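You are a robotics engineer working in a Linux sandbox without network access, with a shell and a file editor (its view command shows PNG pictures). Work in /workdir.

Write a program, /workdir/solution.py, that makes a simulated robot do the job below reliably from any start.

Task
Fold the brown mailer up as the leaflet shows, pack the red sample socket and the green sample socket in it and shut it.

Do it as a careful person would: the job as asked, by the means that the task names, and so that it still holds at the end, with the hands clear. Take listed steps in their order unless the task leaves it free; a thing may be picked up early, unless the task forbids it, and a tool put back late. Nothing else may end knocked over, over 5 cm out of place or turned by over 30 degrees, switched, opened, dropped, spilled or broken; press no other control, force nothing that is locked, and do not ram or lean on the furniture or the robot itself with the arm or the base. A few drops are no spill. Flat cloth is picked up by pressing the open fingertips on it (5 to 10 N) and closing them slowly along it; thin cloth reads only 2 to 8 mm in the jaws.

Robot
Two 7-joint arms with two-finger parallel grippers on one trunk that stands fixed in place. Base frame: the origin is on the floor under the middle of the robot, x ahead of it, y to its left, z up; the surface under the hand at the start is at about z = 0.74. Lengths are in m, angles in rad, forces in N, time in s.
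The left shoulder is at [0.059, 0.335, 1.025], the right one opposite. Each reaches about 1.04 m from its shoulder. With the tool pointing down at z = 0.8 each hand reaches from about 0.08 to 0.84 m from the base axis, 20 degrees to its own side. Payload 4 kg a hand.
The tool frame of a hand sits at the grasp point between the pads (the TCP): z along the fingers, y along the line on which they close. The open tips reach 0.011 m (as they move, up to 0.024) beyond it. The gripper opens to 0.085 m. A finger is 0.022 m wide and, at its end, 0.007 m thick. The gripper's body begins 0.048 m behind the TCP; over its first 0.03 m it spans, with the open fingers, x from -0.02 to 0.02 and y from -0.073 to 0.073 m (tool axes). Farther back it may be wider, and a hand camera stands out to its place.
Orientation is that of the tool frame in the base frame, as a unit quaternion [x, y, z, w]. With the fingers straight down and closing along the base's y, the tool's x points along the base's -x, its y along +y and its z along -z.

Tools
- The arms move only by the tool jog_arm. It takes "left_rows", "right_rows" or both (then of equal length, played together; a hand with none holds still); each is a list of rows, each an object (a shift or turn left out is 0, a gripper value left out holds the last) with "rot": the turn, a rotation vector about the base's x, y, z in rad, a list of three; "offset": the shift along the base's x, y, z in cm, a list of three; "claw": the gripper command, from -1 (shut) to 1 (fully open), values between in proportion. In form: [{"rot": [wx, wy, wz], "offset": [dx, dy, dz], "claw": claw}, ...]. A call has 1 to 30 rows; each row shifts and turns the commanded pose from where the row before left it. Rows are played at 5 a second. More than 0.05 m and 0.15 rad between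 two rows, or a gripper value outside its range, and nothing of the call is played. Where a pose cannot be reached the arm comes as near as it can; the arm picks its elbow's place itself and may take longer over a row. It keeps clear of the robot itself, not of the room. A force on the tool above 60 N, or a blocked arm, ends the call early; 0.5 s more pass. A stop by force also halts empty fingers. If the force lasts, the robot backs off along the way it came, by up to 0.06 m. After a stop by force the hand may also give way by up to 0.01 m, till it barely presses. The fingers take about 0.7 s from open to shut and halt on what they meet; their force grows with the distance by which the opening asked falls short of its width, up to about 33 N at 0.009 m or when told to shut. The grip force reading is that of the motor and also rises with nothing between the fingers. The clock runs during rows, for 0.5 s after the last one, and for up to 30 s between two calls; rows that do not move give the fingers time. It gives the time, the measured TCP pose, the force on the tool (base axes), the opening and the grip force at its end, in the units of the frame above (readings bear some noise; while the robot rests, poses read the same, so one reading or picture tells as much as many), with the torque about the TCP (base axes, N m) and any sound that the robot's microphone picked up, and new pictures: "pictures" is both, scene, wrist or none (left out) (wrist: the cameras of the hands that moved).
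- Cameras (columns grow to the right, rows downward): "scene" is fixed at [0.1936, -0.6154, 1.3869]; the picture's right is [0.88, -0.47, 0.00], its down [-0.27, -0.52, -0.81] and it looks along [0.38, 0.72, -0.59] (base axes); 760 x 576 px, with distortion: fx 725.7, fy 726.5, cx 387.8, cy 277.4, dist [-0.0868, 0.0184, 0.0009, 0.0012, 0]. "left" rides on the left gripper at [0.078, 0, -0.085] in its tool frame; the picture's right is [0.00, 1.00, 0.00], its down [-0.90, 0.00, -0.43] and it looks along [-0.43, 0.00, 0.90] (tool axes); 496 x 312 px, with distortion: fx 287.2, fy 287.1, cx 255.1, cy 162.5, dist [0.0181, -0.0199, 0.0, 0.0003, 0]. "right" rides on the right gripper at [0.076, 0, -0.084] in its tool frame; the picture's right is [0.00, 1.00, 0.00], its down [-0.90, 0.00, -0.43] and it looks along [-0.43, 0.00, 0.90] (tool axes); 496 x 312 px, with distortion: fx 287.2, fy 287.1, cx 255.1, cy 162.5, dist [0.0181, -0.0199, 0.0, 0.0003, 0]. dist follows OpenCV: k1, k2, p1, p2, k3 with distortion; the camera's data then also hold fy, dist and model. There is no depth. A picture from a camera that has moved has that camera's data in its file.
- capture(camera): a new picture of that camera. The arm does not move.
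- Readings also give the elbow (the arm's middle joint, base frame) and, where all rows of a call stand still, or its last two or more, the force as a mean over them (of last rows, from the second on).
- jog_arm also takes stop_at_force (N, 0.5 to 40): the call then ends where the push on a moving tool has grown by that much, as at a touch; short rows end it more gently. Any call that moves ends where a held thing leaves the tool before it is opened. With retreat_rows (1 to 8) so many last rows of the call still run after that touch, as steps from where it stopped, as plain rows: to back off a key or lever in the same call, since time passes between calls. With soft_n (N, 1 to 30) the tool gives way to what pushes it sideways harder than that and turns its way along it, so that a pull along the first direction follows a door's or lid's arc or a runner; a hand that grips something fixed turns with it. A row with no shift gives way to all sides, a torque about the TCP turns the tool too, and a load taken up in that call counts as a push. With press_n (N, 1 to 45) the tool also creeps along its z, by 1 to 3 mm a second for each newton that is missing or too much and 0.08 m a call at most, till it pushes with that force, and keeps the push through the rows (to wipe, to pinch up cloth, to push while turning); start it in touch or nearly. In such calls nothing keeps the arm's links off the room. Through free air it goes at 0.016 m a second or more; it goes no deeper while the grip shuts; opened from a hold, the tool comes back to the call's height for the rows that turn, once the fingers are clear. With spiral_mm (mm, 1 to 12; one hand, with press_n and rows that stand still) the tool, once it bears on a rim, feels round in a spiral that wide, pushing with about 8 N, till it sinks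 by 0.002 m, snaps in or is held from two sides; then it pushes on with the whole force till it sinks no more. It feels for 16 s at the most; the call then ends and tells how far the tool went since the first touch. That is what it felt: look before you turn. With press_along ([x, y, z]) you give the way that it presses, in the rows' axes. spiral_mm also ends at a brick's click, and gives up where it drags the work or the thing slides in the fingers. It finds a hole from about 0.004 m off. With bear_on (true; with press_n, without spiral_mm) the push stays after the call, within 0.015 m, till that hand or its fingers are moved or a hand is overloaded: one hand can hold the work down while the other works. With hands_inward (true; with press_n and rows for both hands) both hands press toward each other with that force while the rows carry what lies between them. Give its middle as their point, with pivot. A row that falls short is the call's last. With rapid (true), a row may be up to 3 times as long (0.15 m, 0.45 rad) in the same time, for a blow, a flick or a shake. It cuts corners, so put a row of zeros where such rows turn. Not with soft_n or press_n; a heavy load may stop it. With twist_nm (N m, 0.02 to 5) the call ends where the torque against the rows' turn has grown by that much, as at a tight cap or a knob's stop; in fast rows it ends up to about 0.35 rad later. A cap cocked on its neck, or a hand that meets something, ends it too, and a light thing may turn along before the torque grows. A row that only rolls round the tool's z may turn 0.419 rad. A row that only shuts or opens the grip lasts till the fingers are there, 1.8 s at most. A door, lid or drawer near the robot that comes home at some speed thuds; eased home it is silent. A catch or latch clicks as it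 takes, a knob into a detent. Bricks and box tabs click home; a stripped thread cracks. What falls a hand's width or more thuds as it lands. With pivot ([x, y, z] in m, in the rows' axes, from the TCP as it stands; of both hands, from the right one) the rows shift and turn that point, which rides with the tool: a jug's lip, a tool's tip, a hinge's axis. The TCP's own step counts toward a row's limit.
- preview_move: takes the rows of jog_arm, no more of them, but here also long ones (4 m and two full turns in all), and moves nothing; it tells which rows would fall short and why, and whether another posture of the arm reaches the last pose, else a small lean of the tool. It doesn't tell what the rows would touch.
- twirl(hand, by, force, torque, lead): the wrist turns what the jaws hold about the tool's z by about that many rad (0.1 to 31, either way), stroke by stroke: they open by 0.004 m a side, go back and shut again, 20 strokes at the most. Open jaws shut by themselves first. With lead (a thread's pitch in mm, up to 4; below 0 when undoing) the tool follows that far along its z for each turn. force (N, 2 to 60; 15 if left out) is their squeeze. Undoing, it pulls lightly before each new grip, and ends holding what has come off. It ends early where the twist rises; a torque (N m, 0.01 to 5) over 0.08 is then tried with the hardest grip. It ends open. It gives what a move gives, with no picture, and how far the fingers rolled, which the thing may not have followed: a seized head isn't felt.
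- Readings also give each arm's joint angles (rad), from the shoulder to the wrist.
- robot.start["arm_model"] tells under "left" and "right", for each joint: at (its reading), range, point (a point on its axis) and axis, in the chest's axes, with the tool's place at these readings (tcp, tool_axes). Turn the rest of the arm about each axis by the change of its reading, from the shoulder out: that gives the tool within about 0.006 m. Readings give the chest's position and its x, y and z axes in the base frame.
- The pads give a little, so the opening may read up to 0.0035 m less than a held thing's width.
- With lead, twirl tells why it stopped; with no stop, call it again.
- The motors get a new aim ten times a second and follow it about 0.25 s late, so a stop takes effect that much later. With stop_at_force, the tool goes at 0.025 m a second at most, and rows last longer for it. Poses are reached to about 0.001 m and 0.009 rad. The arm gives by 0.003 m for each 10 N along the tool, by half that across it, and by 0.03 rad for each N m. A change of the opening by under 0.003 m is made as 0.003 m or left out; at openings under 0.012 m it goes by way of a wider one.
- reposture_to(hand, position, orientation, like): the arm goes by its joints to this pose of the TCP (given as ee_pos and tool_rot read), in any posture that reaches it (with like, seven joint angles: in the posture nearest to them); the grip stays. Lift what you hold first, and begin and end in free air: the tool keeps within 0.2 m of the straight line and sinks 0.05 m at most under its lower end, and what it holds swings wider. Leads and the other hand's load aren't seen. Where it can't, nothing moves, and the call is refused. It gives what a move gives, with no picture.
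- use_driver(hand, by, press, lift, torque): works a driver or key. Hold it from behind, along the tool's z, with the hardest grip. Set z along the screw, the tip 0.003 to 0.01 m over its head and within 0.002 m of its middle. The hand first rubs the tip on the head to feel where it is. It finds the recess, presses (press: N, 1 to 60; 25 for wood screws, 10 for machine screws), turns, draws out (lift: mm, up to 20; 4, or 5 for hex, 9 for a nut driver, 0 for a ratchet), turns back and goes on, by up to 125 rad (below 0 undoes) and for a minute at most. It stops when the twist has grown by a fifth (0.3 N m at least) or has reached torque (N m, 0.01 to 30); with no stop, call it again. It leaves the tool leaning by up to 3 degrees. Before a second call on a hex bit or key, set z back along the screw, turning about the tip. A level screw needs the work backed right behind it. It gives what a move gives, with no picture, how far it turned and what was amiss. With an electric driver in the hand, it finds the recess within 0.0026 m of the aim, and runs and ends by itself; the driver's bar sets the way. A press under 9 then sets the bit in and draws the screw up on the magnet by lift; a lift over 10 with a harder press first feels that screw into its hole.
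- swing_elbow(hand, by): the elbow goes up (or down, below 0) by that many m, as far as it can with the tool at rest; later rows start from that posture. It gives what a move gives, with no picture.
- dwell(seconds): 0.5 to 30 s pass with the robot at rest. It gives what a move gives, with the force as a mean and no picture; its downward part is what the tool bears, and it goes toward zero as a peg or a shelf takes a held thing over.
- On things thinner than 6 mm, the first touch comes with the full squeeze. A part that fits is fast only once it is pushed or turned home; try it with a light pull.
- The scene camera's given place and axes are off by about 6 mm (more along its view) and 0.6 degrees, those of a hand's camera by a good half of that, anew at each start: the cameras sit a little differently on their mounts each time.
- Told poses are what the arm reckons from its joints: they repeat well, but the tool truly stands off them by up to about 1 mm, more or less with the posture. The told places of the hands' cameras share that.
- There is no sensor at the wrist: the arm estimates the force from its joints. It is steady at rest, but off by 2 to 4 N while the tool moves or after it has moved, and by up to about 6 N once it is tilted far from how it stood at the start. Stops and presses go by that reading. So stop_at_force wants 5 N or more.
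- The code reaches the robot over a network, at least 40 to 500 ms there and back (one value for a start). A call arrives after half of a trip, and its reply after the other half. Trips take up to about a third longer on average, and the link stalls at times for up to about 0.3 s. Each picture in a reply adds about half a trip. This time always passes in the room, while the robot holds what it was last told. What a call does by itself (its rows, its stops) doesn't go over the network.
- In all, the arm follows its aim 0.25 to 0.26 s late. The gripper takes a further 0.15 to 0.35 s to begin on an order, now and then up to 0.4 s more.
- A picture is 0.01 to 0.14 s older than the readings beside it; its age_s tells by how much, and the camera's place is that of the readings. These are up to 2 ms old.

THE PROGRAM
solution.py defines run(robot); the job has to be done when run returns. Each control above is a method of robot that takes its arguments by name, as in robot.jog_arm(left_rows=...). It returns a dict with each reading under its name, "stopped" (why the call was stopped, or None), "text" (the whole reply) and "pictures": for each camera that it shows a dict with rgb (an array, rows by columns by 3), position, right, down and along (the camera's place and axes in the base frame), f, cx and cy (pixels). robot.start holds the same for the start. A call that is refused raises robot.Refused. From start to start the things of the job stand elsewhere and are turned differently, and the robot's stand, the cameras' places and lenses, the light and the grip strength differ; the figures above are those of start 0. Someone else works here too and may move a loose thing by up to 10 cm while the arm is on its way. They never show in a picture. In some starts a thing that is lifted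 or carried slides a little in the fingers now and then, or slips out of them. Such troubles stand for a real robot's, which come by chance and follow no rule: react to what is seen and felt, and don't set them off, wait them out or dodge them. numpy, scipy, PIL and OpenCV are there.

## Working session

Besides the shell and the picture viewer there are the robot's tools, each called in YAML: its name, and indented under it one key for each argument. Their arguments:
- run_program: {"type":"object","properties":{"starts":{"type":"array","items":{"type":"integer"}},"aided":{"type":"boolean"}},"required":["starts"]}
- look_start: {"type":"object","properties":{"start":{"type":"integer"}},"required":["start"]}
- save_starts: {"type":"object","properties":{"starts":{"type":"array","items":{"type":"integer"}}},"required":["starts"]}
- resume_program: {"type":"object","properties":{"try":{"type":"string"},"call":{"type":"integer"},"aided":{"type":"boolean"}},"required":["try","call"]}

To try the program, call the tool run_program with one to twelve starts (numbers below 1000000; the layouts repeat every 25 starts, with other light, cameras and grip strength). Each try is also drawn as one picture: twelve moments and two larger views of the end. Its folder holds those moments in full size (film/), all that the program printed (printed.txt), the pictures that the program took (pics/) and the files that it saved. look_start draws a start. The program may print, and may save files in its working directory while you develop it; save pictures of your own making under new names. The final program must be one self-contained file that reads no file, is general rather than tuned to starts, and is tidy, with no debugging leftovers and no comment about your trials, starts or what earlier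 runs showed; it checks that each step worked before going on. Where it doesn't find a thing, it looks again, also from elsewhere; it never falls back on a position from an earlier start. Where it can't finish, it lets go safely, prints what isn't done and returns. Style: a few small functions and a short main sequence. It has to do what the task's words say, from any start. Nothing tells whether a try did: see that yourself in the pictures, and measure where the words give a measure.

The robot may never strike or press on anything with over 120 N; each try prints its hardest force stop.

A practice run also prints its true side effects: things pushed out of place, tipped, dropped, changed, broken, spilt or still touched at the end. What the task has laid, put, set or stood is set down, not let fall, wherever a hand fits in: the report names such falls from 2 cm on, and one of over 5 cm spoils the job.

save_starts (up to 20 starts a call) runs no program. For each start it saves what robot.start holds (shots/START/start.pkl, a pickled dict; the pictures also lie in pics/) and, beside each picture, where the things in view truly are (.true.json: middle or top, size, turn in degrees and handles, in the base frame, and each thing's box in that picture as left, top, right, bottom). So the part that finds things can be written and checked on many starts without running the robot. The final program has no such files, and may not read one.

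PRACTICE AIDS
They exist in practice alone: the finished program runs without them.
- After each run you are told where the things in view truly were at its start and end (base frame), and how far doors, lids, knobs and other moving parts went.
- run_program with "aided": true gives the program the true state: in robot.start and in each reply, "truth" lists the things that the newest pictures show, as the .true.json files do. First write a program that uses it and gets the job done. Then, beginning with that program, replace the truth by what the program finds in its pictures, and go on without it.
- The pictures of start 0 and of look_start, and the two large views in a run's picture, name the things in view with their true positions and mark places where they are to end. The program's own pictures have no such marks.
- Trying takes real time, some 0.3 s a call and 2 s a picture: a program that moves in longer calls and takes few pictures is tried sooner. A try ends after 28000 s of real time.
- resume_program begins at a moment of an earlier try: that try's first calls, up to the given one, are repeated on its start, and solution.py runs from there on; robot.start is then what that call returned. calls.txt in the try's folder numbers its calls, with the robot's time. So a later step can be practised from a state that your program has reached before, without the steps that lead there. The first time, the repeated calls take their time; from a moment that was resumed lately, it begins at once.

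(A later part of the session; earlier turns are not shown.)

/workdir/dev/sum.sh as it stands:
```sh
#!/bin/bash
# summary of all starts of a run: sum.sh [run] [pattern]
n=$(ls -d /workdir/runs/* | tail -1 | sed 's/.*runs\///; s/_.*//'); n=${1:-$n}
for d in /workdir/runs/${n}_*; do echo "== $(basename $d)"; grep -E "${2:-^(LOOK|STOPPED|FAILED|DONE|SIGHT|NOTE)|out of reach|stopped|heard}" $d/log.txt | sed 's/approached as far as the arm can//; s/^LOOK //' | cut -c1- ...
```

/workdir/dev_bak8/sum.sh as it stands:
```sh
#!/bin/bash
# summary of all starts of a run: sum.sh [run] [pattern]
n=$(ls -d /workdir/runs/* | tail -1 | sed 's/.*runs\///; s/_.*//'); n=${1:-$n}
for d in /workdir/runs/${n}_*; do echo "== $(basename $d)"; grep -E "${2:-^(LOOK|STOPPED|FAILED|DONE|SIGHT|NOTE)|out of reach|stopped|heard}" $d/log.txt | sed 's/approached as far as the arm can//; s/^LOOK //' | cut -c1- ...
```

run_program:
  starts: [128,139,143,148,136,129,147,138]
  aided: true

```text
start 128: the program ran to its end; ended at 295 s after 115 calls; force stops 2, the hardest at 60 N; side effects: none; picture: runs/042_start128/film.png
truly, at the start (base frame, m): brown mailer middle [0.367, 0.206, 0.741], turned -68.0 degrees; red sample socket middle [0.581, 0.404, 0.768], turned 105.0 degrees; brown mailer inside top [0.371, 0.207, 0.743], turned -68.0 degrees; green sample socket middle [0.469, -0.099, 0.768], turned -55.0 degrees; socket lid middle [0.473, -0.097, 0.794], turned to -0.0 degrees (shut 0.0, open 115.0); brown mailer right inner wall middle [0.444, 0.018, 0.741], turned to -0.0 degrees (shut 90.0, open 0.0); brown mailer right wall top middle [0.43, 0.052, 0.741], turned to -0.0 degrees (shut 90.0, open 0.0); brown mailer right front ear middle [0.33, 0.067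, 0.741], turned to -0.0 degrees (shut 90.0, open 0.0); socket lid middle [0.577, 0.403, 0.794], turned to -0.0 degrees (shut 0.0, open 115.0); brown mailer right outer wall middle [0.416, 0.087, 0.741], turned to 0.0 degrees (shut 90.0, open 0.0); brown mailer right back ear middle [0.491, 0.134, 0.741], turned to 0.0 degrees (shut 90.0, open 0.0); brown mailer left lid wing middle [0.488, 0.372, 0.741], turned to 0.0 degrees (shut 90.0, open 0.0); brown mailer front wall middle [0.285, 0.172, 0.741], turned to 0.0 degrees (shut 90.0, open 0.0); yellow plug middle [0.394, 0.492, 0.746], turned 90.0 degrees; brown mailer left back ear middle [0.404, 0.344, 0.741], turned to 0.0 degrees (shut 90.0, open 0.0); caged glass middle [0.413, -0.245, 0.794], turned 0.0 degrees
truly, at the end (base frame, m): brown mailer middle [0.366, 0.206, 0.741], turned -68.0 degrees; red sample socket middle [0.581, 0.409, 0.768], turned 107.0 degrees; brown mailer inside top [0.369, 0.207, 0.743], turned -68.0 degrees; green sample socket middle [0.469, -0.099, 0.768], turned -55.0 degrees; brown mailer left front ear middle [0.266, 0.288, 0.774], turned to -11.2 degrees (shut 90.0, open 0.0); brown mailer right front ear middle [0.35, 0.077, 0.774], turned to -11.2 degrees (shut 90.0, open 0.0); brown mailer left wall top middle [0.304, 0.36, 0.742], turned to -0.0 degrees (shut 90.0, open 0.0); brown mailer left outer wall middle [0.318, 0.325, 0.742], turned to 0.1 degrees (shut 90.0, open 0.0); brown mailer right wall top middle [0.428, 0.052, 0.742], turned to -0.1 degrees (shut 90.0, open 0.0); brown mailer right outer wall middle [0.413, 0.087, 0.742], turned to 0.1 degrees (shut 90.0, open 0.0); brown mailer left inner wall middle [0.29, 0.394, 0.742], turned to -0.0 degrees (shut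 90.0, open 0.0); brown mailer right inner wall middle [0.441, 0.017, 0.742], turned to -0.1 degrees (shut 90.0, open 0.0); socket lid middle [0.473, -0.097, 0.794], turned to -0.0 degrees (shut 0.0, open 115.0); brown mailer front wall middle [0.312, 0.184, 0.776], turned to 84.1 degrees (shut 90.0, open 0.0); brown mailer right back ear middle [0.489, 0.133, 0.742], turned to 0.2 degrees (shut 90.0, open 0.0); brown mailer left back ear middle [0.404, 0.344, 0.742], turned to 0.1 degrees (shut 90.0, open 0.0)
truly, parts that move: socket lid turns from 0 (shut) to 115 (open) degrees: -0 at the start, -0 to -0 on the way, -0 at the end; brown mailer right inner wall turns from 90 (shut) to 0 (open) degrees: -0 at the start, -0.1 to -0 on the way, -0.1 at the end; brown mailer right wall top turns from 90 (shut) to 0 (open) degrees: -0 at the start, -0.1 to -0 on the way, -0.1 at the end; brown mailer right front ear turns from 90 (shut) to 0 (open) degrees: -0 at the start, -25.7 to -0 on the way, -11.2 at the end; socket lid turns from 0 (shut) to 115 (open) degrees: -0 at the start, -0 to -0 on the way, -0 at the end; brown mailer right outer wall turns from 90 (shut) to 0 (open) degrees: 0 at the start, 0 to 0.5 on the way, 0.1 at the end; brown mailer right back ear turns from 90 (shut) to 0 (open) degrees: 0 at the start, 0 to 0.2 on the way, 0.2 at the end; brown mailer left lid wing turns from 90 (shut) to 0 (open) degrees: 0 at the start, -0.1 to 1.2 on the way, 1.2 at the end
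A step broke off: stopped in row 3 (left hand): the force on the tool passed its limit at 60 N (the readings are from after the stop); the commanded pose is now the measured one
A step broke off: stopped in row 5 (left hand): the force on the tool passed its limit at 60 N (the readings are from after the stop); the commanded pose is now the measured one

start 139: the program ran to its end; ended at 694 s after 294 calls; force stops 0; side effects: none; picture: runs/042_start139/film.png
truly, at the start (base frame, m): brown mailer middle [0.432, 0.062, 0.741], turned -118.0 degrees; red sample socket middle [0.755, 0.141, 0.768], turned 104.0 degrees; brown mailer inside top [0.435, 0.06, 0.743], turned -118.0 degrees; green sample socket middle [0.616, -0.241, 0.768], turned -99.0 degrees; brown mailer left wall top middle [0.511, 0.208, 0.741], turned to 0.0 degrees (shut 90.0, open 0.0); brown mailer left outer wall middle [0.493, 0.175, 0.741], turned to -0.0 degrees (shut 90.0, open 0.0); brown mailer left inner wall middle [0.528, 0.241, 0.741], turned to 0.0 degrees (shut 90.0, open 0.0); brown mailer left back ear middle [0.562, 0.121, 0.741], turned to 0.0 degrees (shut 90.0, open 0.0); brown mailer left front ear middle [0.409, 0.204, 0.741], turned to -0.0 degrees (shut 90.0, open 0.0); yellow plug middle [0.494, 0.342, 0.746], turned 90.0 degrees; green plug middle [0.442, 0.342, 0.746], turned 90.0 degrees; brown mailer back wall middle [0.51, 0.02, 0.741], turned to -0.0 degrees (shut 90.0, open 0.0); brown mailer left lid wing middle [0.637, 0.073, 0.741], turned to 0.0 degrees (shut 90.0, open 0.0); brown mailer front wall middle [0.354, 0.104, 0.741], turned to 0.0 degrees (shut 90.0, open 0.0); brown mailer right back ear middle [0.454, -0.079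, 0.741], turned to 0.0 degrees (shut 90.0, open 0.0); red plug middle [0.39, 0.342, 0.746], turned 90.0 degrees
truly, at the end (base frame, m): brown mailer middle [0.438, 0.059, 0.741], turned -95.0 degrees; red sample socket middle [0.755, 0.141, 0.768], turned 104.0 degrees; brown mailer inside top [0.442, 0.059, 0.743], turned -95.0 degrees; green sample socket middle [0.616, -0.241, 0.768], turned -99.0 degrees; brown mailer right lid wing middle [0.487, -0.053, 0.862], turned to 0.3 degrees (shut 90.0, open 0.0); brown mailer left lid wing middle [0.506, 0.161, 0.862], turned to 0.0 degrees (shut 90.0, open 0.0); brown mailer tuck flap middle [0.494, 0.054, 0.946], turned to 1.0 degrees (shut 90.0, open 0.0); brown mailer left inner wall middle [0.448, 0.166, 0.814], turned to 66.1 degrees (shut 90.0, open 0.0); brown mailer right inner wall middle [0.422, -0.12, 0.809], turned to 8.2 degrees (shut 90.0, open 0.0); brown mailer left wall top middle [0.45, 0.197, 0.797], turned to 41.5 degrees (shut 90.0, open 0.0); brown mailer right wall top middle [0.424, -0.093, 0.783], turned to 1.0 degrees (shut 90.0, open 0.0); brown mailer lid middle [0.496, 0.054, 0.863], turned to 6.2 degrees (shut 90.0, open 0.0); brown mailer right front ear middle [0.396, -0.03, 0.777], turned to 83.6 degrees (shut 90.0, open 0.0); brown mailer left front ear middle [0.413, 0.154, 0.777], turned to 83.6 degrees (shut 90.0, open 0.0); brown mailer right back ear middle [0.462, -0.036, 0.777], turned to 84.1 degrees (shut 90.0, open 0.0); brown mailer left outer wall middle [0.448, 0.175, 0.768], turned to 48.7 degrees (shut 90.0, open 0.0)
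truly, parts that move: brown mailer left wall top turns from 90 (shut) to 0 (open) degrees: 0 at the start, -0.7 to 76.7 on the way, 41.5 at the end; brown mailer left outer wall turns from 90 (shut) to 0 (open) degrees: -0 at the start, -0 to 90.1 on the way, 48.7 at the end; brown mailer left inner wall turns from 90 (shut) to 0 (open) degrees: 0 at the start, 0 to 112.8 on the way, 66.1 at the end; brown mailer left back ear turns from 90 (shut) to 0 (open) degrees: 0 at the start, -27.8 to 146 on the way, 84.4 at the end; brown mailer left front ear turns from 90 (shut) to 0 (open) degrees: -0 at the start, -24.8 to 143.6 on the way, 83.6 at the end; brown mailer back wall turns from 90 (shut) to 0 (open) degrees: -0 at the start, -0 to 148.3 on the way, 85.3 at the end; brown mailer left lid wing turns from 90 (shut) to 0 (open) degrees: 0 at the start, 0 to 0 on the way, 0 at the end; brown mailer front wall turns from 90 (shut) to 0 (open) degrees: 0 at the start, 0 to 145.6 on the way, 84.9 at the end

start 143: the program ran to its end; ended at 1027 s after 374 calls; force stops 1, the hardest at 66 N; side effects: none; picture: runs/042_start143/film.png
truly, at the start (base frame, m): brown mailer middle [0.303, 0.088, 0.741], turned -101.0 degrees; red sample socket middle [0.468, 0.349, 0.768], turned 77.0 degrees; brown mailer inside top [0.307, 0.087, 0.743], turned -101.0 degrees; green sample socket middle [0.575, -0.112, 0.768], turned -12.0 degrees; caged glass middle [0.413, -0.245, 0.794], turned 0.0 degrees; lantern leaflet middle [0.677, -0.41, 0.873], turned -90.0 degrees; socket lid middle [0.464, 0.35, 0.794], turned to -0.0 degrees (shut 0.0, open 115.0); socket lid middle [0.576, -0.108, 0.794], turned to -0.0 degrees (shut 0.0, open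 115.0); thumb nut middle [0.263, -0.285, 0.747], turned -90.0 degrees; yellow plug middle [0.394, 0.492, 0.746], turned 90.0 degrees; thumb nut middle [0.263, -0.225, 0.747], turned -90.0 degrees; scrap tray middle [0.378, -0.58, 0.757], turned -90.0 degrees; green plug middle [0.342, 0.492, 0.746], turned 90.0 degrees; brown mailer right lid wing middle [0.453, -0.052, 0.741], turned to 0.0 degrees (shut 90.0, open 0.0); wiring chart middle [0.757, 0.685, 0.933], turned -90.0 degrees; brown mailer left inner wall middle [0.343, 0.287, 0.741], turned to 0.0 degrees (shut 90.0, open 0.0)
truly, at the end (base frame, m): brown mailer middle [0.352, 0.106, 0.741], turned -94.0 degrees; red sample socket middle [0.468, 0.349, 0.768], turned 77.0 degrees; brown mailer inside top [0.356, 0.106, 0.743], turned -94.0 degrees; green sample socket middle [0.575, -0.112, 0.768], turned -12.0 degrees; brown mailer left lid wing middle [0.415, 0.207, 0.863], turned to 23.4 degrees (shut 90.0, open 0.0); brown mailer right lid wing middle [0.409, -0.006, 0.862], turned to 0.0 degrees (shut 90.0, open 0.0); brown mailer tuck flap middle [0.425, 0.101, 0.945], turned to 0.8 degrees (shut 90.0, open 0.0); brown mailer left inner wall middle [0.36, 0.211, 0.815], turned to 67.8 degrees (shut 90.0, open 0.0); brown mailer right inner wall middle [0.339, -0.073, 0.808], turned to 8.3 degrees (shut 90.0, open 0.0); brown mailer left wall top middle [0.363, 0.243, 0.799], turned to 38.7 degrees (shut 90.0, open 0.0); brown mailer right wall top middle [0.341, -0.046, 0.783], turned to 1.0 degrees (shut 90.0, open 0.0); brown mailer lid middle [0.418, 0.101, 0.862], turned to 0.1 degrees (shut 90.0, open 0.0); brown mailer right front ear middle [0.313, 0.016, 0.776], turned to 82.2 degrees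 (shut 90.0, open 0.0); brown mailer left front ear middle [0.327, 0.198, 0.776], turned to 91.1 degrees (shut 90.0, open 0.0); brown mailer left outer wall middle [0.361, 0.221, 0.768], turned to 51.0 degrees (shut 90.0, open 0.0); brown mailer left back ear middle [0.392, 0.195, 0.777], turned to 86.6 degrees (shut 90.0, open 0.0)
truly, parts that move: socket lid turns from 0 (shut) to 115 (open) degrees: -0 at the start, -0 to -0 on the way, -0 at the end; socket lid turns from 0 (shut) to 115 (open) degrees: -0 at the start, -0 to -0 on the way, -0 at the end; brown mailer right lid wing turns from 90 (shut) to 0 (open) degrees: 0 at the start, 0 to 0.1 on the way, 0 at the end; brown mailer left inner wall turns from 90 (shut) to 0 (open) degrees: 0 at the start, -0.1 to 116.5 on the way, 67.8 at the end; brown mailer right back ear turns from 90 (shut) to 0 (open) degrees: 0 at the start, -29.6 to 148.3 on the way, 85.7 at the end; brown mailer right inner wall turns from 90 (shut) to 0 (open) degrees: 0 at the start, 0 to 24 on the way, 8.3 at the end; brown mailer left back ear turns from 90 (shut) to 0 (open) degrees: 0 at the start, -29.6 to 148.2 on the way, 86.6 at the end; brown mailer left lid wing turns from 90 (shut) to 0 (open) degrees: 0 at the start, 0 to 48.3 on the way, 23.4 at the end
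A step broke off: stopped in row 5 (right hand): the force on the tool passed its limit at 66 N (the readings are from after the stop); the commanded pose is now the measured one

start 148: the program ran to its end; ended at 717 s after 292 calls; force stops 0; side effects: none; picture: runs/042_start148/film.png
truly, at the start (base frame, m): brown mailer middle [0.493, -0.079, 0.741], turned -75.0 degrees; red sample socket middle [0.642, 0.229, 0.768], turned 16.0 degrees; brown mailer inside top [0.497, -0.078, 0.743], turned -75.0 degrees; green sample socket middle [0.714, -0.227, 0.768], turned -117.0 degrees; brown mailer right outer wall middle [0.528, -0.202, 0.741], turned to -0.0 degrees (shut 90.0, open 0.0); brown mailer right wall top middle [0.538, -0.239, 0.741], turned to 0.0 degrees (shut 90.0, open 0.0); brown mailer right front ear middle [0.44, -0.212, 0.741], turned to -0.0 degrees (shut 90.0, open 0.0); brown mailer right inner wall middle [0.548, -0.275, 0.741], turned to 0.0 degrees (shut 90.0, open 0.0); caged glass middle [0.563, -0.395, 0.794], turned 0.0 degrees; brown mailer right back ear middle [0.608, -0.165, 0.741], turned to 0.0 degrees (shut 90.0, open 0.0); socket lid middle [0.717, -0.229, 0.794], turned to -0.0 degrees (shut 0.0, open 115.0); brown mailer front wall middle [0.408, -0.102, 0.741], turned to 0.0 degrees (shut 90.0, open 0.0); thumb nut middle [0.413, -0.375, 0.747], turned -90.0 degrees; brown mailer back wall middle [0.579, -0.055, 0.741], turned to -0.0 degrees (shut 90.0, open 0.0); thumb nut middle [0.413, -0.435, 0.747], turned -90.0 degrees; brown mailer right lid wing middle [0.691, -0.136, 0.741], turned to 0.0 degrees (shut 90.0, open 0.0)
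truly, at the end (base frame, m): brown mailer middle [0.505, -0.076, 0.741], turned -86.0 degrees; red sample socket middle [0.642, 0.229, 0.768], turned 16.0 degrees; brown mailer inside top [0.509, -0.076, 0.743], turned -86.0 degrees; green sample socket middle [0.714, -0.227, 0.768], turned -117.0 degrees; brown mailer right lid wing middle [0.572, -0.18, 0.862], turned to 0.5 degrees (shut 90.0, open 0.0); brown mailer left lid wing middle [0.558, 0.035, 0.862], turned to 0.5 degrees (shut 90.0, open 0.0); brown mailer tuck flap middle [0.564, -0.073, 0.946], turned to 0.9 degrees (shut 90.0, open 0.0); brown mailer right inner wall middle [0.516, -0.254, 0.811], turned to 7.9 degrees (shut 90.0, open 0.0); brown mailer left inner wall middle [0.498, 0.03, 0.814], turned to 69.5 degrees (shut 90.0, open 0.0); brown mailer left wall top middle [0.496, 0.061, 0.798], turned to 38.3 degrees (shut 90.0, open 0.0); brown mailer right wall top middle [0.515, -0.228, 0.785], turned to 1.0 degrees (shut 90.0, open 0.0); brown mailer lid middle [0.565, -0.073, 0.863], turned to 5.7 degrees (shut 90.0, open 0.0); brown mailer right front ear middle [0.478, -0.171, 0.777], turned to 84.0 degrees (shut 90.0, open 0.0); brown mailer left front ear middle [0.466, 0.013, 0.777], turned to 85.5 degrees (shut 90.0, open 0.0); brown mailer left outer wall middle [0.498, 0.039, 0.768], turned to 49.9 degrees (shut 90.0, open 0.0); brown mailer right back ear middle [0.544, -0.166, 0.777], turned to 85.6 degrees (shut 90.0, open 0.0)
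truly, parts that move: brown mailer right outer wall turns from 90 (shut) to 0 (open) degrees: -0 at the start, -0 to 76.6 on the way, 36.7 at the end; brown mailer right wall top turns from 90 (shut) to 0 (open) degrees: 0 at the start, -0.7 to 14.5 on the way, 1 at the end; brown mailer right front ear turns from 90 (shut) to 0 (open) degrees: -0 at the start, -23.7 to 144.7 on the way, 84 at the end; brown mailer right inner wall turns from 90 (shut) to 0 (open) degrees: 0 at the start, -0.1 to 23.7 on the way, 7.9 at the end; brown mailer right back ear turns from 90 (shut) to 0 (open) degrees: 0 at the start, -26.3 to 147.2 on the way, 85.6 at the end; socket lid turns from 0 (shut) to 115 (open) degrees: -0 at the start, -0 to -0 on the way, -0 at the end; brown mailer front wall turns from 90 (shut) to 0 (open) degrees: 0 at the start, 0 to 145.2 on the way, 84.9 at the end; brown mailer back wall turns from 90 (shut) to 0 (open) degrees: -0 at the start, -0 to 147.4 on the way, 84.6 at the end

start 136: the program ran to its end; ended at 893 s after 376 calls; force stops 1, the hardest at 65 N; side effects: sample box left inner is still touched; sample box lid is still touched; sample box flap is still touched; picture: runs/042_start136/film.png
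truly, at the start (base frame, m): brown mailer middle [0.325, 0.025, 0.741], turned -79.0 degrees; red sample socket middle [0.602, 0.233, 0.768], turned 128.0 degrees; brown mailer inside top [0.329, 0.026, 0.743], turned -79.0 degrees; green sample socket middle [0.528, -0.239, 0.768], turned 135.0 degrees; socket lid middle [0.599, 0.23, 0.794], turned to -0.0 degrees (shut 0.0, open 115.0); brown mailer left lid wing middle [0.476, 0.165, 0.741], turned to 0.0 degrees (shut 90.0, open 0.0); yellow plug middle [0.394, 0.342, 0.746], turned 90.0 degrees; brown mailer left back ear middle [0.389, 0.154, 0.741], turned to 0.0 degrees (shut 90.0, open 0.0); socket lid middle [0.525, -0.242, 0.794], turned to -0.0 degrees (shut 0.0, open 115.0); green plug middle [0.342, 0.342, 0.746], turned 90.0 degrees; brown mailer lid middle [0.497, 0.059, 0.741], turned to -0.0 degrees (shut 90.0, open 0.0); brown mailer tuck flap middle [0.579, 0.075, 0.741], turned to -0.0 degrees (shut 90.0, open 0.0); brown mailer right back ear middle [0.433, -0.07, 0.741], turned to 0.0 degrees (shut 90.0, open 0.0); brown mailer right inner wall middle [0.365, -0.174, 0.741], turned to 0.0 degrees (shut 90.0, open 0.0); brown mailer right wall top middle [0.357, -0.138, 0.741], turned to 0.0 degrees (shut 90.0, open 0.0); brown mailer left inner wall middle [0.286, 0.224, 0.741], turned to 0.0 degrees (shut 90.0, open 0.0)
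truly, at the end (base frame, m): brown mailer middle [0.392, 0.024, 0.741], turned -117.0 degrees; red sample socket middle [0.402, 0.061, 0.771], turned -120.0 degrees; brown mailer inside top [0.395, 0.022, 0.743], turned -117.0 degrees; green sample socket middle [0.361, -0.004, 0.771], turned -120.0 degrees; brown mailer left inner wall middle [0.445, 0.128, 0.801], turned to 78.1 degrees (shut 90.0, open 0.0); brown mailer lid middle [0.43, 0.005, 0.862], turned to 12.5 degrees (shut 90.0, open 0.0); brown mailer tuck flap middle [0.394, 0.023, 0.904], turned to 94.1 degrees (shut 90.0, open 0.0); brown mailer left wall top middle [0.459, 0.156, 0.787], turned to 45.7 degrees (shut 90.0, open 0.0); brown mailer left lid wing middle [0.445, 0.089, 0.856], turned to 90.3 degrees (shut 90.0, open 0.0); brown mailer left front ear middle [0.406, 0.117, 0.775], turned to 90.8 degrees (shut 90.0, open 0.0); brown mailer left outer wall middle [0.447, 0.132, 0.763], turned to 37.5 degrees (shut 90.0, open 0.0); socket lid middle [0.406, 0.059, 0.797], turned to -0.0 degrees (shut 0.0, open 115.0); socket lid middle [0.365, -0.006, 0.797], turned to -0.0 degrees (shut 0.0, open 115.0); brown mailer right lid wing middle [0.372, -0.056, 0.856], turned to 94.1 degrees (shut 90.0, open 0.0); brown mailer back wall middle [0.44, 0.0, 0.776], turned to 89.8 degrees (shut 90.0, open 0.0); brown mailer right wall top middle [0.351, -0.056, 0.811], turned to 86.1 degrees (shut 90.0, open 0.0)
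truly, parts that move: socket lid turns from 0 (shut) to 115 (open) degrees: -0 at the start, -0 to -0 on the way, -0 at the end; brown mailer left lid wing turns from 90 (shut) to 0 (open) degrees: 0 at the start, 0 to 172 on the way, 90.3 at the end; brown mailer left back ear turns from 90 (shut) to 0 (open) degrees: 0 at the start, -30.5 to 146.2 on the way, 91.1 at the end; socket lid turns from 0 (shut) to 115 (open) degrees: -0 at the start, -0 to -0 on the way, -0 at the end; brown mailer lid turns from 90 (shut) to 0 (open) degrees: -0 at the start, -0.1 to 15.7 on the way, 12.5 at the end; brown mailer tuck flap turns from 90 (shut) to 0 (open) degrees: -0 at the start, -0.1 to 140.4 on the way, 94.1 at the end; brown mailer right back ear turns from 90 (shut) to 0 (open) degrees: 0 at the start, -30.5 to 146.9 on the way, 89.5 at the end; brown mailer right inner wall turns from 90 (shut) to 0 (open) degrees: 0 at the start, 0 to 110.3 on the way, 93.3 at the end

start 129: the program ran to its end; ended at 767 s after 306 calls; force stops 0; side effects: none; picture: runs/042_start129/film.png
truly, at the start (base frame, m): brown mailer middle [0.327, 0.096, 0.741], turned -94.0 degrees; red sample socket middle [0.451, 0.312, 0.768], turned 171.0 degrees; brown mailer inside top [0.331, 0.096, 0.743], turned -94.0 degrees; green sample socket middle [0.465, -0.138, 0.768], turned 105.0 degrees; socket lid middle [0.461, -0.139, 0.794], turned to -0.0 degrees (shut 0.0, open 115.0); socket lid middle [0.45, 0.308, 0.794], turned to -0.0 degrees (shut 0.0, open 115.0); yellow plug middle [0.394, 0.442, 0.746], turned 90.0 degrees; brown mailer right lid wing middle [0.494, -0.023, 0.741], turned to 0.0 degrees (shut 90.0, open 0.0); brown mailer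 right back ear middle [0.406, -0.023, 0.741], turned to 0.0 degrees (shut 90.0, open 0.0); green plug middle [0.342, 0.442, 0.746], turned 90.0 degrees; brown mailer right wall top middle [0.316, -0.069, 0.741], turned to 0.0 degrees (shut 90.0, open 0.0); caged glass middle [0.413, -0.295, 0.794], turned 0.0 degrees; brown mailer right inner wall middle [0.313, -0.106, 0.741], turned to 0.0 degrees (shut 90.0, open 0.0); brown mailer right outer wall middle [0.318, -0.032, 0.741], turned to -0.0 degrees (shut 90.0, open 0.0); red plug middle [0.29, 0.442, 0.746], turned 90.0 degrees; brown mailer left inner wall middle [0.341, 0.299, 0.741], turned to 0.0 degrees (shut 90.0, open 0.0)
truly, at the end (base frame, m): brown mailer middle [0.361, 0.092, 0.741], turned -90.0 degrees; red sample socket middle [0.452, 0.312, 0.768], turned 172.0 degrees; brown mailer inside top [0.365, 0.092, 0.743], turned -90.0 degrees; green sample socket middle [0.465, -0.138, 0.768], turned 105.0 degrees; brown mailer right lid wing middle [0.419, -0.016, 0.862], turned to 0.0 degrees (shut 90.0, open 0.0); brown mailer left lid wing middle [0.42, 0.199, 0.862], turned to 0.1 degrees (shut 90.0, open 0.0); brown mailer tuck flap middle [0.416, 0.092, 0.946], turned to 0.8 degrees (shut 90.0, open 0.0); brown mailer left inner wall middle [0.362, 0.2, 0.814], turned to 68.6 degrees (shut 90.0, open 0.0); brown mailer right inner wall middle [0.36, -0.086, 0.81], turned to 8.4 degrees (shut 90.0, open 0.0); brown mailer left wall top middle [0.362, 0.231, 0.797], turned to 38.5 degrees (shut 90.0, open 0.0); brown mailer right wall top middle [0.36, -0.06, 0.784], turned to 1.0 degrees (shut 90.0, open 0.0); brown mailer lid middle [0.419, 0.092, 0.863], turned to 6.9 degrees (shut 90.0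, open 0.0); brown mailer right front ear middle [0.327, 0.0, 0.776], turned to 83.3 degrees (shut 90.0, open 0.0); brown mailer left front ear middle [0.329, 0.186, 0.776], turned to 82.1 degrees (shut 90.0, open 0.0); brown mailer left outer wall middle [0.362, 0.208, 0.768], turned to 48.8 degrees (shut 90.0, open 0.0); brown mailer right back ear middle [0.394, 0.0, 0.777], turned to 85.5 degrees (shut 90.0, open 0.0)
truly, parts that move: socket lid turns from 0 (shut) to 115 (open) degrees: -0 at the start, -0 to -0 on the way, -0 at the end; socket lid turns from 0 (shut) to 115 (open) degrees: -0 at the start, -0 to -0 on the way, -0 at the end; brown mailer right lid wing turns from 90 (shut) to 0 (open) degrees: 0 at the start, 0 to 0.1 on the way, 0 at the end; brown mailer right back ear turns from 90 (shut) to 0 (open) degrees: 0 at the start, -31.4 to 147.4 on the way, 85.5 at the end; brown mailer right wall top turns from 90 (shut) to 0 (open) degrees: 0 at the start, -0.8 to 13.5 on the way, 1 at the end; brown mailer right inner wall turns from 90 (shut) to 0 (open) degrees: 0 at the start, 0 to 24.7 on the way, 8.4 at the end; brown mailer right outer wall turns from 90 (shut) to 0 (open) degrees: -0 at the start, -0.1 to 77 on the way, 36 at the end; brown mailer left inner wall turns from 90 (shut) to 0 (open) degrees: 0 at the start, -0.1 to 119 on the way, 68.6 at the end
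A step broke off: the front wall is not in the fingers

start 147: the program ran to its end; ended at 864 s after 320 calls; force stops 0; side effects: none; picture: runs/042_start147/film.png
truly, at the start (base frame, m): brown mailer middle [0.336, 0.031, 0.741], turned -106.0 degrees; red sample socket middle [0.576, 0.287, 0.768], turned 107.0 degrees; brown mailer inside top [0.34, 0.029, 0.743], turned -106.0 degrees; green sample socket middle [0.57, -0.228, 0.768], turned 159.0 degrees; socket lid middle [0.568, -0.231, 0.794], turned to -0.0 degrees (shut 0.0, open 115.0); socket lid middle [0.572, 0.286, 0.794], turned to -0.0 degrees (shut 0.0, open 115.0); brown mailer right lid wing middle [0.474, -0.122, 0.741], turned to 0.0 degrees (shut 90.0, open 0.0); caged glass middle [0.413, -0.345, 0.794], turned 0.0 degrees; brown mailer left inner wall middle [0.394, 0.225, 0.741], turned to 0.0 degrees (shut 90.0, open 0.0); yellow plug middle [0.394, 0.392, 0.746], turned 90.0 degrees; brown mailer left wall top middle [0.383, 0.19, 0.741], turned to 0.0 degrees (shut 90.0, open 0.0); brown mailer right back ear middle [0.388, -0.103, 0.741], turned to 0.0 degrees (shut 90.0, open 0.0); green plug middle [0.342, 0.392, 0.746], turned 90.0 degrees; brown mailer tuck flap middle [0.584, -0.043, 0.741], turned to -0.0 degrees (shut 90.0, open 0.0); brown mailer lid middle [0.505, -0.019, 0.741], turned to -0.0 degrees (shut 90.0, open 0.0); brown mailer left outer wall middle [0.373, 0.153, 0.741], turned to -0.0 degrees (shut 90.0, open 0.0)
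truly, at the end (base frame, m): brown mailer middle [0.359, 0.062, 0.741], turned -100.0 degrees; red sample socket middle [0.576, 0.287, 0.768], turned 107.0 degrees; brown mailer inside top [0.363, 0.062, 0.743], turned -100.0 degrees; green sample socket middle [0.57, -0.228, 0.768], turned 159.0 degrees; brown mailer right lid wing middle [0.376, -0.034, 0.861], turned to 68.4 degrees (shut 90.0, open 0.0); brown mailer left lid wing middle [0.435, 0.158, 0.862], turned to -0.0 degrees (shut 90.0, open 0.0); brown mailer tuck flap middle [0.41, 0.053, 0.946], turned to 0.8 degrees (shut 90.0, open 0.0); brown mailer left inner wall middle [0.378, 0.168, 0.816], turned to 71.4 degrees (shut 90.0, open 0.0); brown mailer right inner wall middle [0.328, -0.114, 0.81], turned to 8.3 degrees (shut 90.0, open 0.0); brown mailer left wall top middle [0.383, 0.198, 0.798], turned to 33.5 degrees (shut 90.0, open 0.0); brown mailer lid middle [0.416, 0.052, 0.863], turned to 8.7 degrees (shut 90.0, open 0.0); brown mailer right wall top middle [0.332, -0.087, 0.784], turned to 0.9 degrees (shut 90.0, open 0.0); brown mailer right front ear middle [0.31, -0.023, 0.776], turned to 84.2 degrees (shut 90.0, open 0.0); brown mailer left front ear middle [0.343, 0.16, 0.776], turned to 82.5 degrees (shut 90.0, open 0.0); brown mailer right back ear middle [0.376, -0.034, 0.777], turned to 84.9 degrees (shut 90.0, open 0.0); brown mailer left outer wall middle [0.379, 0.176, 0.768], turned to 50.3 degrees (shut 90.0, open 0.0)
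truly, parts that move: socket lid turns from 0 (shut) to 115 (open) degrees: -0 at the start, -0 to -0 on the way, -0 at the end; socket lid turns from 0 (shut) to 115 (open) degrees: -0 at the start, -0 to -0 on the way, -0 at the end; brown mailer right lid wing turns from 90 (shut) to 0 (open) degrees: 0 at the start, 0 to 118.9 on the way, 68.4 at the end; brown mailer left inner wall turns from 90 (shut) to 0 (open) degrees: 0 at the start, 0 to 121.3 on the way, 71.4 at the end; brown mailer left wall top turns from 90 (shut) to 0 (open) degrees: 0 at the start, -0.8 to 62.3 on the way, 33.5 at the end; brown mailer right back ear turns from 90 (shut) to 0 (open) degrees: 0 at the start, -31.9 to 145.9 on the way, 84.9 at the end; brown mailer tuck flap turns from 90 (shut) to 0 (open) degrees: -0 at the start, -0.1 to 1.5 on the way, 0.8 at the end; brown mailer lid turns from 90 (shut) to 0 (open) degrees: -0 at the start, -0 to 26.7 on the way, 8.7 at the end
A step broke off: the front wall is not in the fingers
A step broke off: a hand cannot reach its place

start 138: the program ran to its end; ended at 316 s after 121 calls; force stops 0; side effects: none; picture: runs/042_start138/film.png
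truly, at the start (base frame, m): brown mailer middle [0.484, -0.017, 0.741], turned -120.0 degrees; red sample socket middle [0.67, 0.194, 0.768], turned -81.0 degrees; brown mailer inside top [0.488, -0.019, 0.743], turned -120.0 degrees; green sample socket middle [0.593, -0.279, 0.768], turned 131.0 degrees; brown mailer left front ear middle [0.466, 0.126, 0.741], turned to -0.0 degrees (shut 90.0, open 0.0); brown mailer right inner wall middle [0.383, -0.192, 0.741], turned to 0.0 degrees (shut 90.0, open 0.0); brown mailer right wall top middle [0.401, -0.16, 0.741], turned to 0.0 degrees (shut 90.0, open 0.0); socket lid middle [0.589, -0.282, 0.794], turned to -0.0 degrees (shut 0.0, open 115.0); brown mailer right outer wall middle [0.42, -0.127, 0.741], turned to -0.0 degrees (shut 90.0, open 0.0); brown mailer front wall middle [0.408, 0.027, 0.741], turned to 0.0 degrees (shut 90.0, open 0.0); brown mailer right back ear middle [0.503, -0.159, 0.741], turned to 0.0 degrees (shut 90.0, open 0.0); brown mailer left outer wall middle [0.548, 0.094, 0.741], turned to -0.0 degrees (shut 90.0, open 0.0); brown mailer left wall top middle [0.567, 0.127, 0.741], turned to 0.0 degrees (shut 90.0, open 0.0); brown mailer left inner wall middle [0.586, 0.159, 0.741], turned to 0.0 degrees (shut 90.0, open 0.0); brown mailer right front ear middle [0.352, -0.072, 0.741], turned to -0.0 degrees (shut 90.0, open 0.0); caged glass middle [0.513, -0.395, 0.794], turned 0.0 degrees
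truly, at the end (base frame, m): brown mailer middle [0.518, -0.037, 0.741], turned -119.0 degrees; red sample socket middle [0.67, 0.194, 0.768], turned -81.0 degrees; brown mailer inside top [0.522, -0.039, 0.743], turned -119.0 degrees; green sample socket middle [0.593, -0.279, 0.768], turned 131.0 degrees; brown mailer right lid wing middle [0.519, -0.161, 0.862], turned to 0.3 degrees (shut 90.0, open 0.0); brown mailer left lid wing middle [0.623, 0.028, 0.862], turned to -0.0 degrees (shut 90.0, open 0.0); brown mailer tuck flap middle [0.568, -0.065, 0.945], turned to 1.0 degrees (shut 90.0, open 0.0); brown mailer lid middle [0.571, -0.067, 0.862], turned to 9.7 degrees (shut 90.0, open 0.0); brown mailer left front ear middle [0.512, 0.096, 0.771], turned to -5.9 degrees (shut 90.0, open 0.0); brown mailer right front ear middle [0.403, -0.104, 0.771], turned to -5.9 degrees (shut 90.0, open 0.0); brown mailer right back ear middle [0.519, -0.167, 0.774], turned to -12.2 degrees (shut 90.0, open 0.0); brown mailer left back ear middle [0.628, 0.031, 0.774], turned to -12.2 degrees (shut 90.0, open 0.0); socket lid middle [0.674, 0.195, 0.794], turned to -0.0 degrees (shut 0.0, open 115.0); brown mailer left wall top middle [0.598, 0.108, 0.742], turned to -0.7 degrees (shut 90.0, open 0.0); brown mailer right wall top middle [0.438, -0.183, 0.742], turned to -0.1 degrees (shut 90.0, open 0.0); brown mailer left outer wall middle [0.58, 0.075, 0.742], turned to 0.2 degrees (shut 90.0, open 0.0)
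truly, parts that move: brown mailer left front ear turns from 90 (shut) to 0 (open) degrees: -0 at the start, -21.7 to -0 on the way, -5.9 at the end; brown mailer right inner wall turns from 90 (shut) to 0 (open) degrees: 0 at the start, -0.1 to 0 on the way, -0.1 at the end; brown mailer right wall top turns from 90 (shut) to 0 (open) degrees: 0 at the start, -0.1 to 0 on the way, -0.1 at the end; socket lid turns from 0 (shut) to 115 (open) degrees: -0 at the start, -0 to -0 on the way, -0 at the end; brown mailer right outer wall turns from 90 (shut) to 0 (open) degrees: -0 at the start, -0 to 0.5 on the way, 0.1 at the end; brown mailer front wall turns from 90 (shut) to 0 (open) degrees: 0 at the start, 0 to 144.5 on the way, 66.8 at the end; brown mailer right back ear turns from 90 (shut) to 0 (open) degrees: 0 at the start, -27.8 to 0.1 on the way, -12.2 at the end; brown mailer left outer wall turns from 90 (shut) to 0 (open) degrees: -0 at the start, -0 to 0.7 on the way, 0.2 at the end
A step broke off: the front wall is not in the fingers
A step broke off: a hand cannot reach its place
A step broke off: a hand cannot reach its place
A step broke off: a hand cannot reach its place
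A step broke off: a hand cannot reach its place
```

```bash
cd /workdir
dev/sum.sh 042 '^(LOOK|STOPPED|FAILED|DONE|NOTE)' 135 | sed 's/ e(-\?[01],-\?[01],-\?0\.[0-9])//; s/NOTE reposture.*/RP/; s/stopped in row.*passed its limit at//' | awk '/^RP/{printf "RP "; next}{print}' | cut -c1-125
```

```text
== 042_start128
RP #16 flat (367,206,23) [0,0,0]
RP #36 front R (370,207,23) front=85/84 [85,0,-0]
RP STOPPED raise_back R  60 N (the readings are from after the stop
#55 raise_back R NOT (369,207,23) back=0/? [85,0,-1]
RP #75 raise_back R NOT (369,207,23) back=1/? [85,1,-1]
RP #95 raise_back R NOT (369,206,23) back=1/? [85,1,-2]
RP STOPPED raise_back R  60 N (the readings are from after the stop
#115 raise_back R NOT (366,205,22) back=0/? [85,0,-1]
FAILED four tries did not do it
== 042_start129
RP #14 flat (327,96,-4) [0,0,0]
RP #34 front R (330,95,-2) front=85/85 [85,0,-0]
RP #53 raise_back L (330,96,-2) back=41/? [85,41,7]
RP #70 crease_back L (329,96,-2) back=87/? [75,87,11]
STOPPED slide_box R the front wall is not in the fingers
RP #87 slide_box R (357,98,-2) mis0.004 flap=-7/1 [68,82,12]
RP #107 ears L (358,94,0) Lfe=82/80 Lbe=81/84 [82,82,8]
RP #130 ears R (359,94,0) Rfe=82/83 Rbe=84/86 [83,81,8]
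RP #151 raise R (359,94,0) Router=40/39 Rinner=-1/9 [82,81,8]
RP #170 raise L (360,95,0) Louter=38/? Lwalltop=10/1 Linner=-0/9 Rwalltop=9/1 Rinner=-0/9 [80,82,7]
RP #207 lock L NOT (360,94,0) back=80/? Lfe=88/80 Louter=40/? Lwalltop=15/38 Linner=80/58 Rwalltop=10/1 Rinner=-1/9 [86,80,11
#240 lock L NOT (361,94,-0) mis0.005 Lfe=89/82 Louter=50/49 Lwalltop=40/38 Linner=78/64 Rwalltop=10/1 Rinner=-1/8 [85,84,7]
#273 lock L NOT (361,93,-0) mis0.004 Lfe=90/82 Louter=50/49 Lwalltop=43/38 Linner=77/67 Rwalltop=10/1 Rinner=-1/8 [86,85,7]
#306 lock L NOT (362,93,-0) Lfe=90/82 Louter=50/49 Lwalltop=46/38 Linner=69/69 Rwalltop=10/1 Rinner=-1/8 [86,85,7]
FAILED four tries did not do it
== 042_start136
#12 flat (326,26,11) [0,0,0]
#29 front R (331,24,13) front=84/84 [84,-0,0]
RP #59 raise_back L (331,25,14) back=41/? [85,41,6]
RP #76 crease_back L (330,25,14) mis0.007 back=87/? [76,87,10]
#104 slide_box R (419,23,-2) e(-0,0,-1.0) [85,82,10]
#123 ears L (419,23,-2) Lfe=81/83 Lbe=85/85 [82,81,9]
#141 ears R (420,23,-2) e(-0,-0,-1.0) Rfe=83/85 Rbe=85/86 [82,81,10]
#160 raise R (420,23,-2) Router=40/38 Rinner=2/10 [82,81,9]
RP #179 raise L (421,23,-2) e(1,0,-1.0) mis0.004 Louter=39/? [81,81,9]
#213 lock L (420,21,-3) mis0.004 back=81/? Lwalltop=87/69 Linner=88/109 [90,81,9]
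#239 lock R (426,30,-7) mis0.006 Lwalltop=30/45 Linner=78/65 Rwalltop=81/87 [90,88,6]
#267 pack_socket red (426,30,-7) mis0.008 Lwalltop=30/43 Linner=77/65 [90,88,7]
#289 pack_socket red (426,30,-7) mis0.008 Lwalltop=30/45 Linner=78/65 [90,88,7]
#314 pack_socket green (426,29,-7) mis0.010 Lwalltop=31/45 Linner=78/65 [90,88,7]
#333 flap R (426,28,-8) mis0.005 flap=47/47 Lwalltop=31/45 Linner=77/65 [90,88,5]
#351 wing L (426,27,-8) mis0.005 Lwing=99/99 Lwalltop=32/45 Linner=76/65 [90,89,4]
#369 wing R (426,26,-9) mis0.006 Lwalltop=33/44 Linner=75/64 Rwing=95/94 [91,90,3]
STOPPED shut_lid R  65 N (the readings are from after the stop)
FAILED  65 N (the readings are from after the stop); the comman
== 042_start138
#12 flat (485,-17,-30) [0,0,0]
#30 front R (488,-20,-28) front=84/84 [84,0,-0]
#48 raise_back R (488,-20,-28) mis0.006 back=40/? [84,40,8]
#64 crease_back R (487,-20,-29) back=87/? [76,87,12]
STOPPED slide_box L the front wall is not in the fingers
RP #77 slide_box L (519,-38,-28) [67,82,10]
STOPPED ears L a hand cannot reach its place
RP #88 ears L NOT (519,-38,-29) Lfe=-7/-6 Lbe=-12/-12 [67,82,11]
STOPPED ears L a hand cannot reach its place
RP #99 ears L NOT (518,-38,-28) Lfe=-7/-6 Lbe=-12/-12 [67,82,11]
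STOPPED ears L a hand cannot reach its place
RP #110 ears L NOT (519,-38,-29) Lfe=-6/-6 Lbe=-12/-12 Rwalltop=7/0 [67,82,11]
STOPPED ears L a hand cannot reach its place
RP #121 ears L NOT (519,-38,-28) Lfe=-7/-6 Lbe=-12/-12 Rwalltop=8/0 [67,82,11]
FAILED four tries did not do it
== 042_start139
#12 flat (432,62,-29) [0,0,0]
#30 front R (435,60,-27) front=85/84 [85,1,-1]
#49 raise_back R (436,60,-27) back=42/? [85,42,6]
#65 crease_back R (436,60,-27) back=85/? [78,85,11]
#84 slide_box R (435,60,-4) mis0.007 [85,82,10]
#104 ears L (435,60,-4) mis0.008 Lfe=83/84 Lbe=84/84 [83,78,11]
#122 ears R (436,59,-4) mis0.010 Rfe=79/84 Rbe=83/84 [83,79,10]
RP #143 raise R (437,59,-4) mis0.006 Router=39/38 [82,79,10]
#161 raise L (437,60,-4) mis0.009 Louter=39/? Linner=1/9 [82,79,10]
#195 lock L NOT (437,60,-5) mis0.009 Louter=49/? Lwalltop=35/42 Linner=78/60 [86,84,7]
#228 lock L NOT (438,60,-5) mis0.007 Louter=50/50 Lwalltop=40/42 Linner=73/63 [85,85,6]
#261 lock L NOT (439,60,-5) mis0.006 Louter=50/49 Lwalltop=41/41 Linner=75/65 [85,85,6]
#294 lock L NOT (439,60,-6) mis0.006 Louter=50/49 Lwalltop=42/42 Linner=69/66 [86,85,7]
FAILED four tries did not do it
== 042_start143
RP #14 flat (304,87,-11) [0,0,0]
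RP #28 nudge L (329,86,-11) e(2,-1,0.4) [-1,1,-1]
RP #49 front R (332,84,-9) e(1,-1,1.0) front=86/86 [86,1,-1]
#78 raise_back L (332,86,-9) e(2,-0,0.4) back=42/? [86,42,5]
#93 crease_back L (331,86,-9) back=87/? [77,87,10]
#121 slide_box R (352,88,6) [86,82,9]
#141 ears L NOT (358,88,2) e(2,-0,0.0) Lfe=95/92 Lbe=64/62 [83,64,6]
RP #162 ears L (358,88,2) Lfe=94/92 Lbe=87/87 [81,71,6]
RP STOPPED ears R  66 N (the readings are from after the stop); th
RP #182 ears R NOT (348,107,-4) Rfe=-10/-9 Rbe=37/33 [81,82,4]
#201 ears R (348,108,-5) Rfe=87/82 Rbe=83/83 [84,80,2]
RP #222 raise R (348,108,-5) Router=39/39 Rwalltop=9/1 Rinner=-0/9 [83,80,1]
RP #241 raise L (349,108,-5) e(2,-1,0.4) Louter=38/? Lwalltop=11/1 Linner=1/10 Rwalltop=10/1 Rinner=1/9 [82,80,1]
#275 lock L NOT (350,107,-4) e(2,-1,0.5) Louter=51/50 Lwalltop=46/39 Linner=82/59 Rwalltop=10/1 Rinner=0/8 [87,84,0]
#308 lock L NOT (352,107,-4) e(2,-1,0.7) Louter=51/51 Lwalltop=47/39 Linner=74/63 Rwalltop=10/1 Rinner=0/8 [87,85,0]
#341 lock L NOT (353,106,-4) e(2,-1,0.8) Louter=51/51 Lwalltop=46/39 Linner=63/66 Rwalltop=10/1 Rinner=-1/8 [87,85,0]
#374 lock L NOT (354,106,-4) e(2,-0,0.1) Louter=51/51 Lwalltop=47/39 Linner=62/68 Rwalltop=10/1 Rinner=-1/8 [87,85,1]
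FAILED four tries did not do it
== 042_start147
#12 flat (337,31,-16) [0,0,0]
#29 front R (340,29,-15) front=85/85 [85,1,-1]
#48 raise_back R (340,28,-15) mis0.004 back=41/? [85,41,8]
RP #65 crease_back R (339,28,-15) mis0.008 back=86/? Rbe=1/-14 [74,86,16]
RP STOPPED slide_box R the front wall is not in the fingers
RP #84 slide_box R (342,28,-15) mis0.011 Rbe=1/-14 [69,82,13]
RP #105 ears L (344,25,-13) Lfe=79/80 Lbe=87/86 [83,79,13]
RP STOPPED ears R a hand cannot reach its place
RP #124 ears R NOT (355,64,-9) mis0.005 Rfe=-8/-8 Rbe=51/50 Rinner=-9/0 [83,77,10]
RP #147 ears R (356,64,-9) Rfe=83/84 Rbe=84/85 Rwing=62/69 [84,78,10]
#166 raise R (356,64,-9) Router=40/39 Rwalltop=11/1 Rinner=-4/9 [83,77,10]
RP #185 raise L (357,64,-9) Louter=37/? Lwalltop=10/1 Rwalltop=12/1 Rinner=-3/9 [81,78,9]
#219 lock L NOT (358,64,-10) mis0.004 back=81/? Lfe=90/82 Louter=50/50 Lwalltop=41/33 Linner=88/65 Rwalltop=13/1 Rinner=-3/
#252 lock L NOT (359,64,-10) mis0.004 back=82/? Lfe=91/82 Louter=51/50 Lwalltop=42/34 Linner=77/69 Rwalltop=13/1 Rinner=-2/8
#285 lock L NOT (360,64,-10) Louter=51/50 Lwalltop=40/34 Linner=76/70 Rwing=61/68 Rwalltop=13/1 Rinner=-2/8 [86,84,9]
RP #320 lock L NOT (360,63,-10) mis0.005 Louter=51/50 Lwalltop=41/34 Linner=77/71 Rwalltop=13/1 Rinner=-2/8 [86,85,9]
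FAILED four tries did not do it
== 042_start148
RP #14 flat (495,-80,16) e(2,-1,0.6) [0,0,0]
#32 front L (498,-78,14) front=84/84 [84,0,0]
#50 raise_back L (498,-77,15) back=41/? [85,41,5]
#66 crease_back L (498,-77,15) back=85/? [80,85,10]
#85 slide_box L (499,-76,3) e(2,-1,0.1) [85,81,9]
#103 ears L (500,-76,3) Lfe=89/86 Lbe=88/86 [83,80,7]
#122 ears R (501,-76,3) e(2,-1,0.2) Rfe=87/84 Rbe=87/86 [83,81,7]
#142 raise R (501,-77,3) Router=39/39 [82,81,7]
#159 raise L (502,-77,3) e(2,-1,0.2) Louter=39/? [82,82,6]
#193 lock L NOT (503,-77,3) mis0.005 Louter=50/49 Lwalltop=50/38 Linner=82/60 [85,84,6]
#226 lock L NOT (504,-77,3) mis0.005 Louter=51/50 Lwalltop=52/38 Linner=76/64 [85,84,6]
#259 lock L NOT (505,-77,4) Louter=50/50 Lwalltop=50/38 Linner=62/68 [85,85,6]
#292 lock L NOT (506,-77,4) Louter=50/50 Lwalltop=50/38 Linner=59/70 [85,85,6]
FAILED four tries did not do it
```

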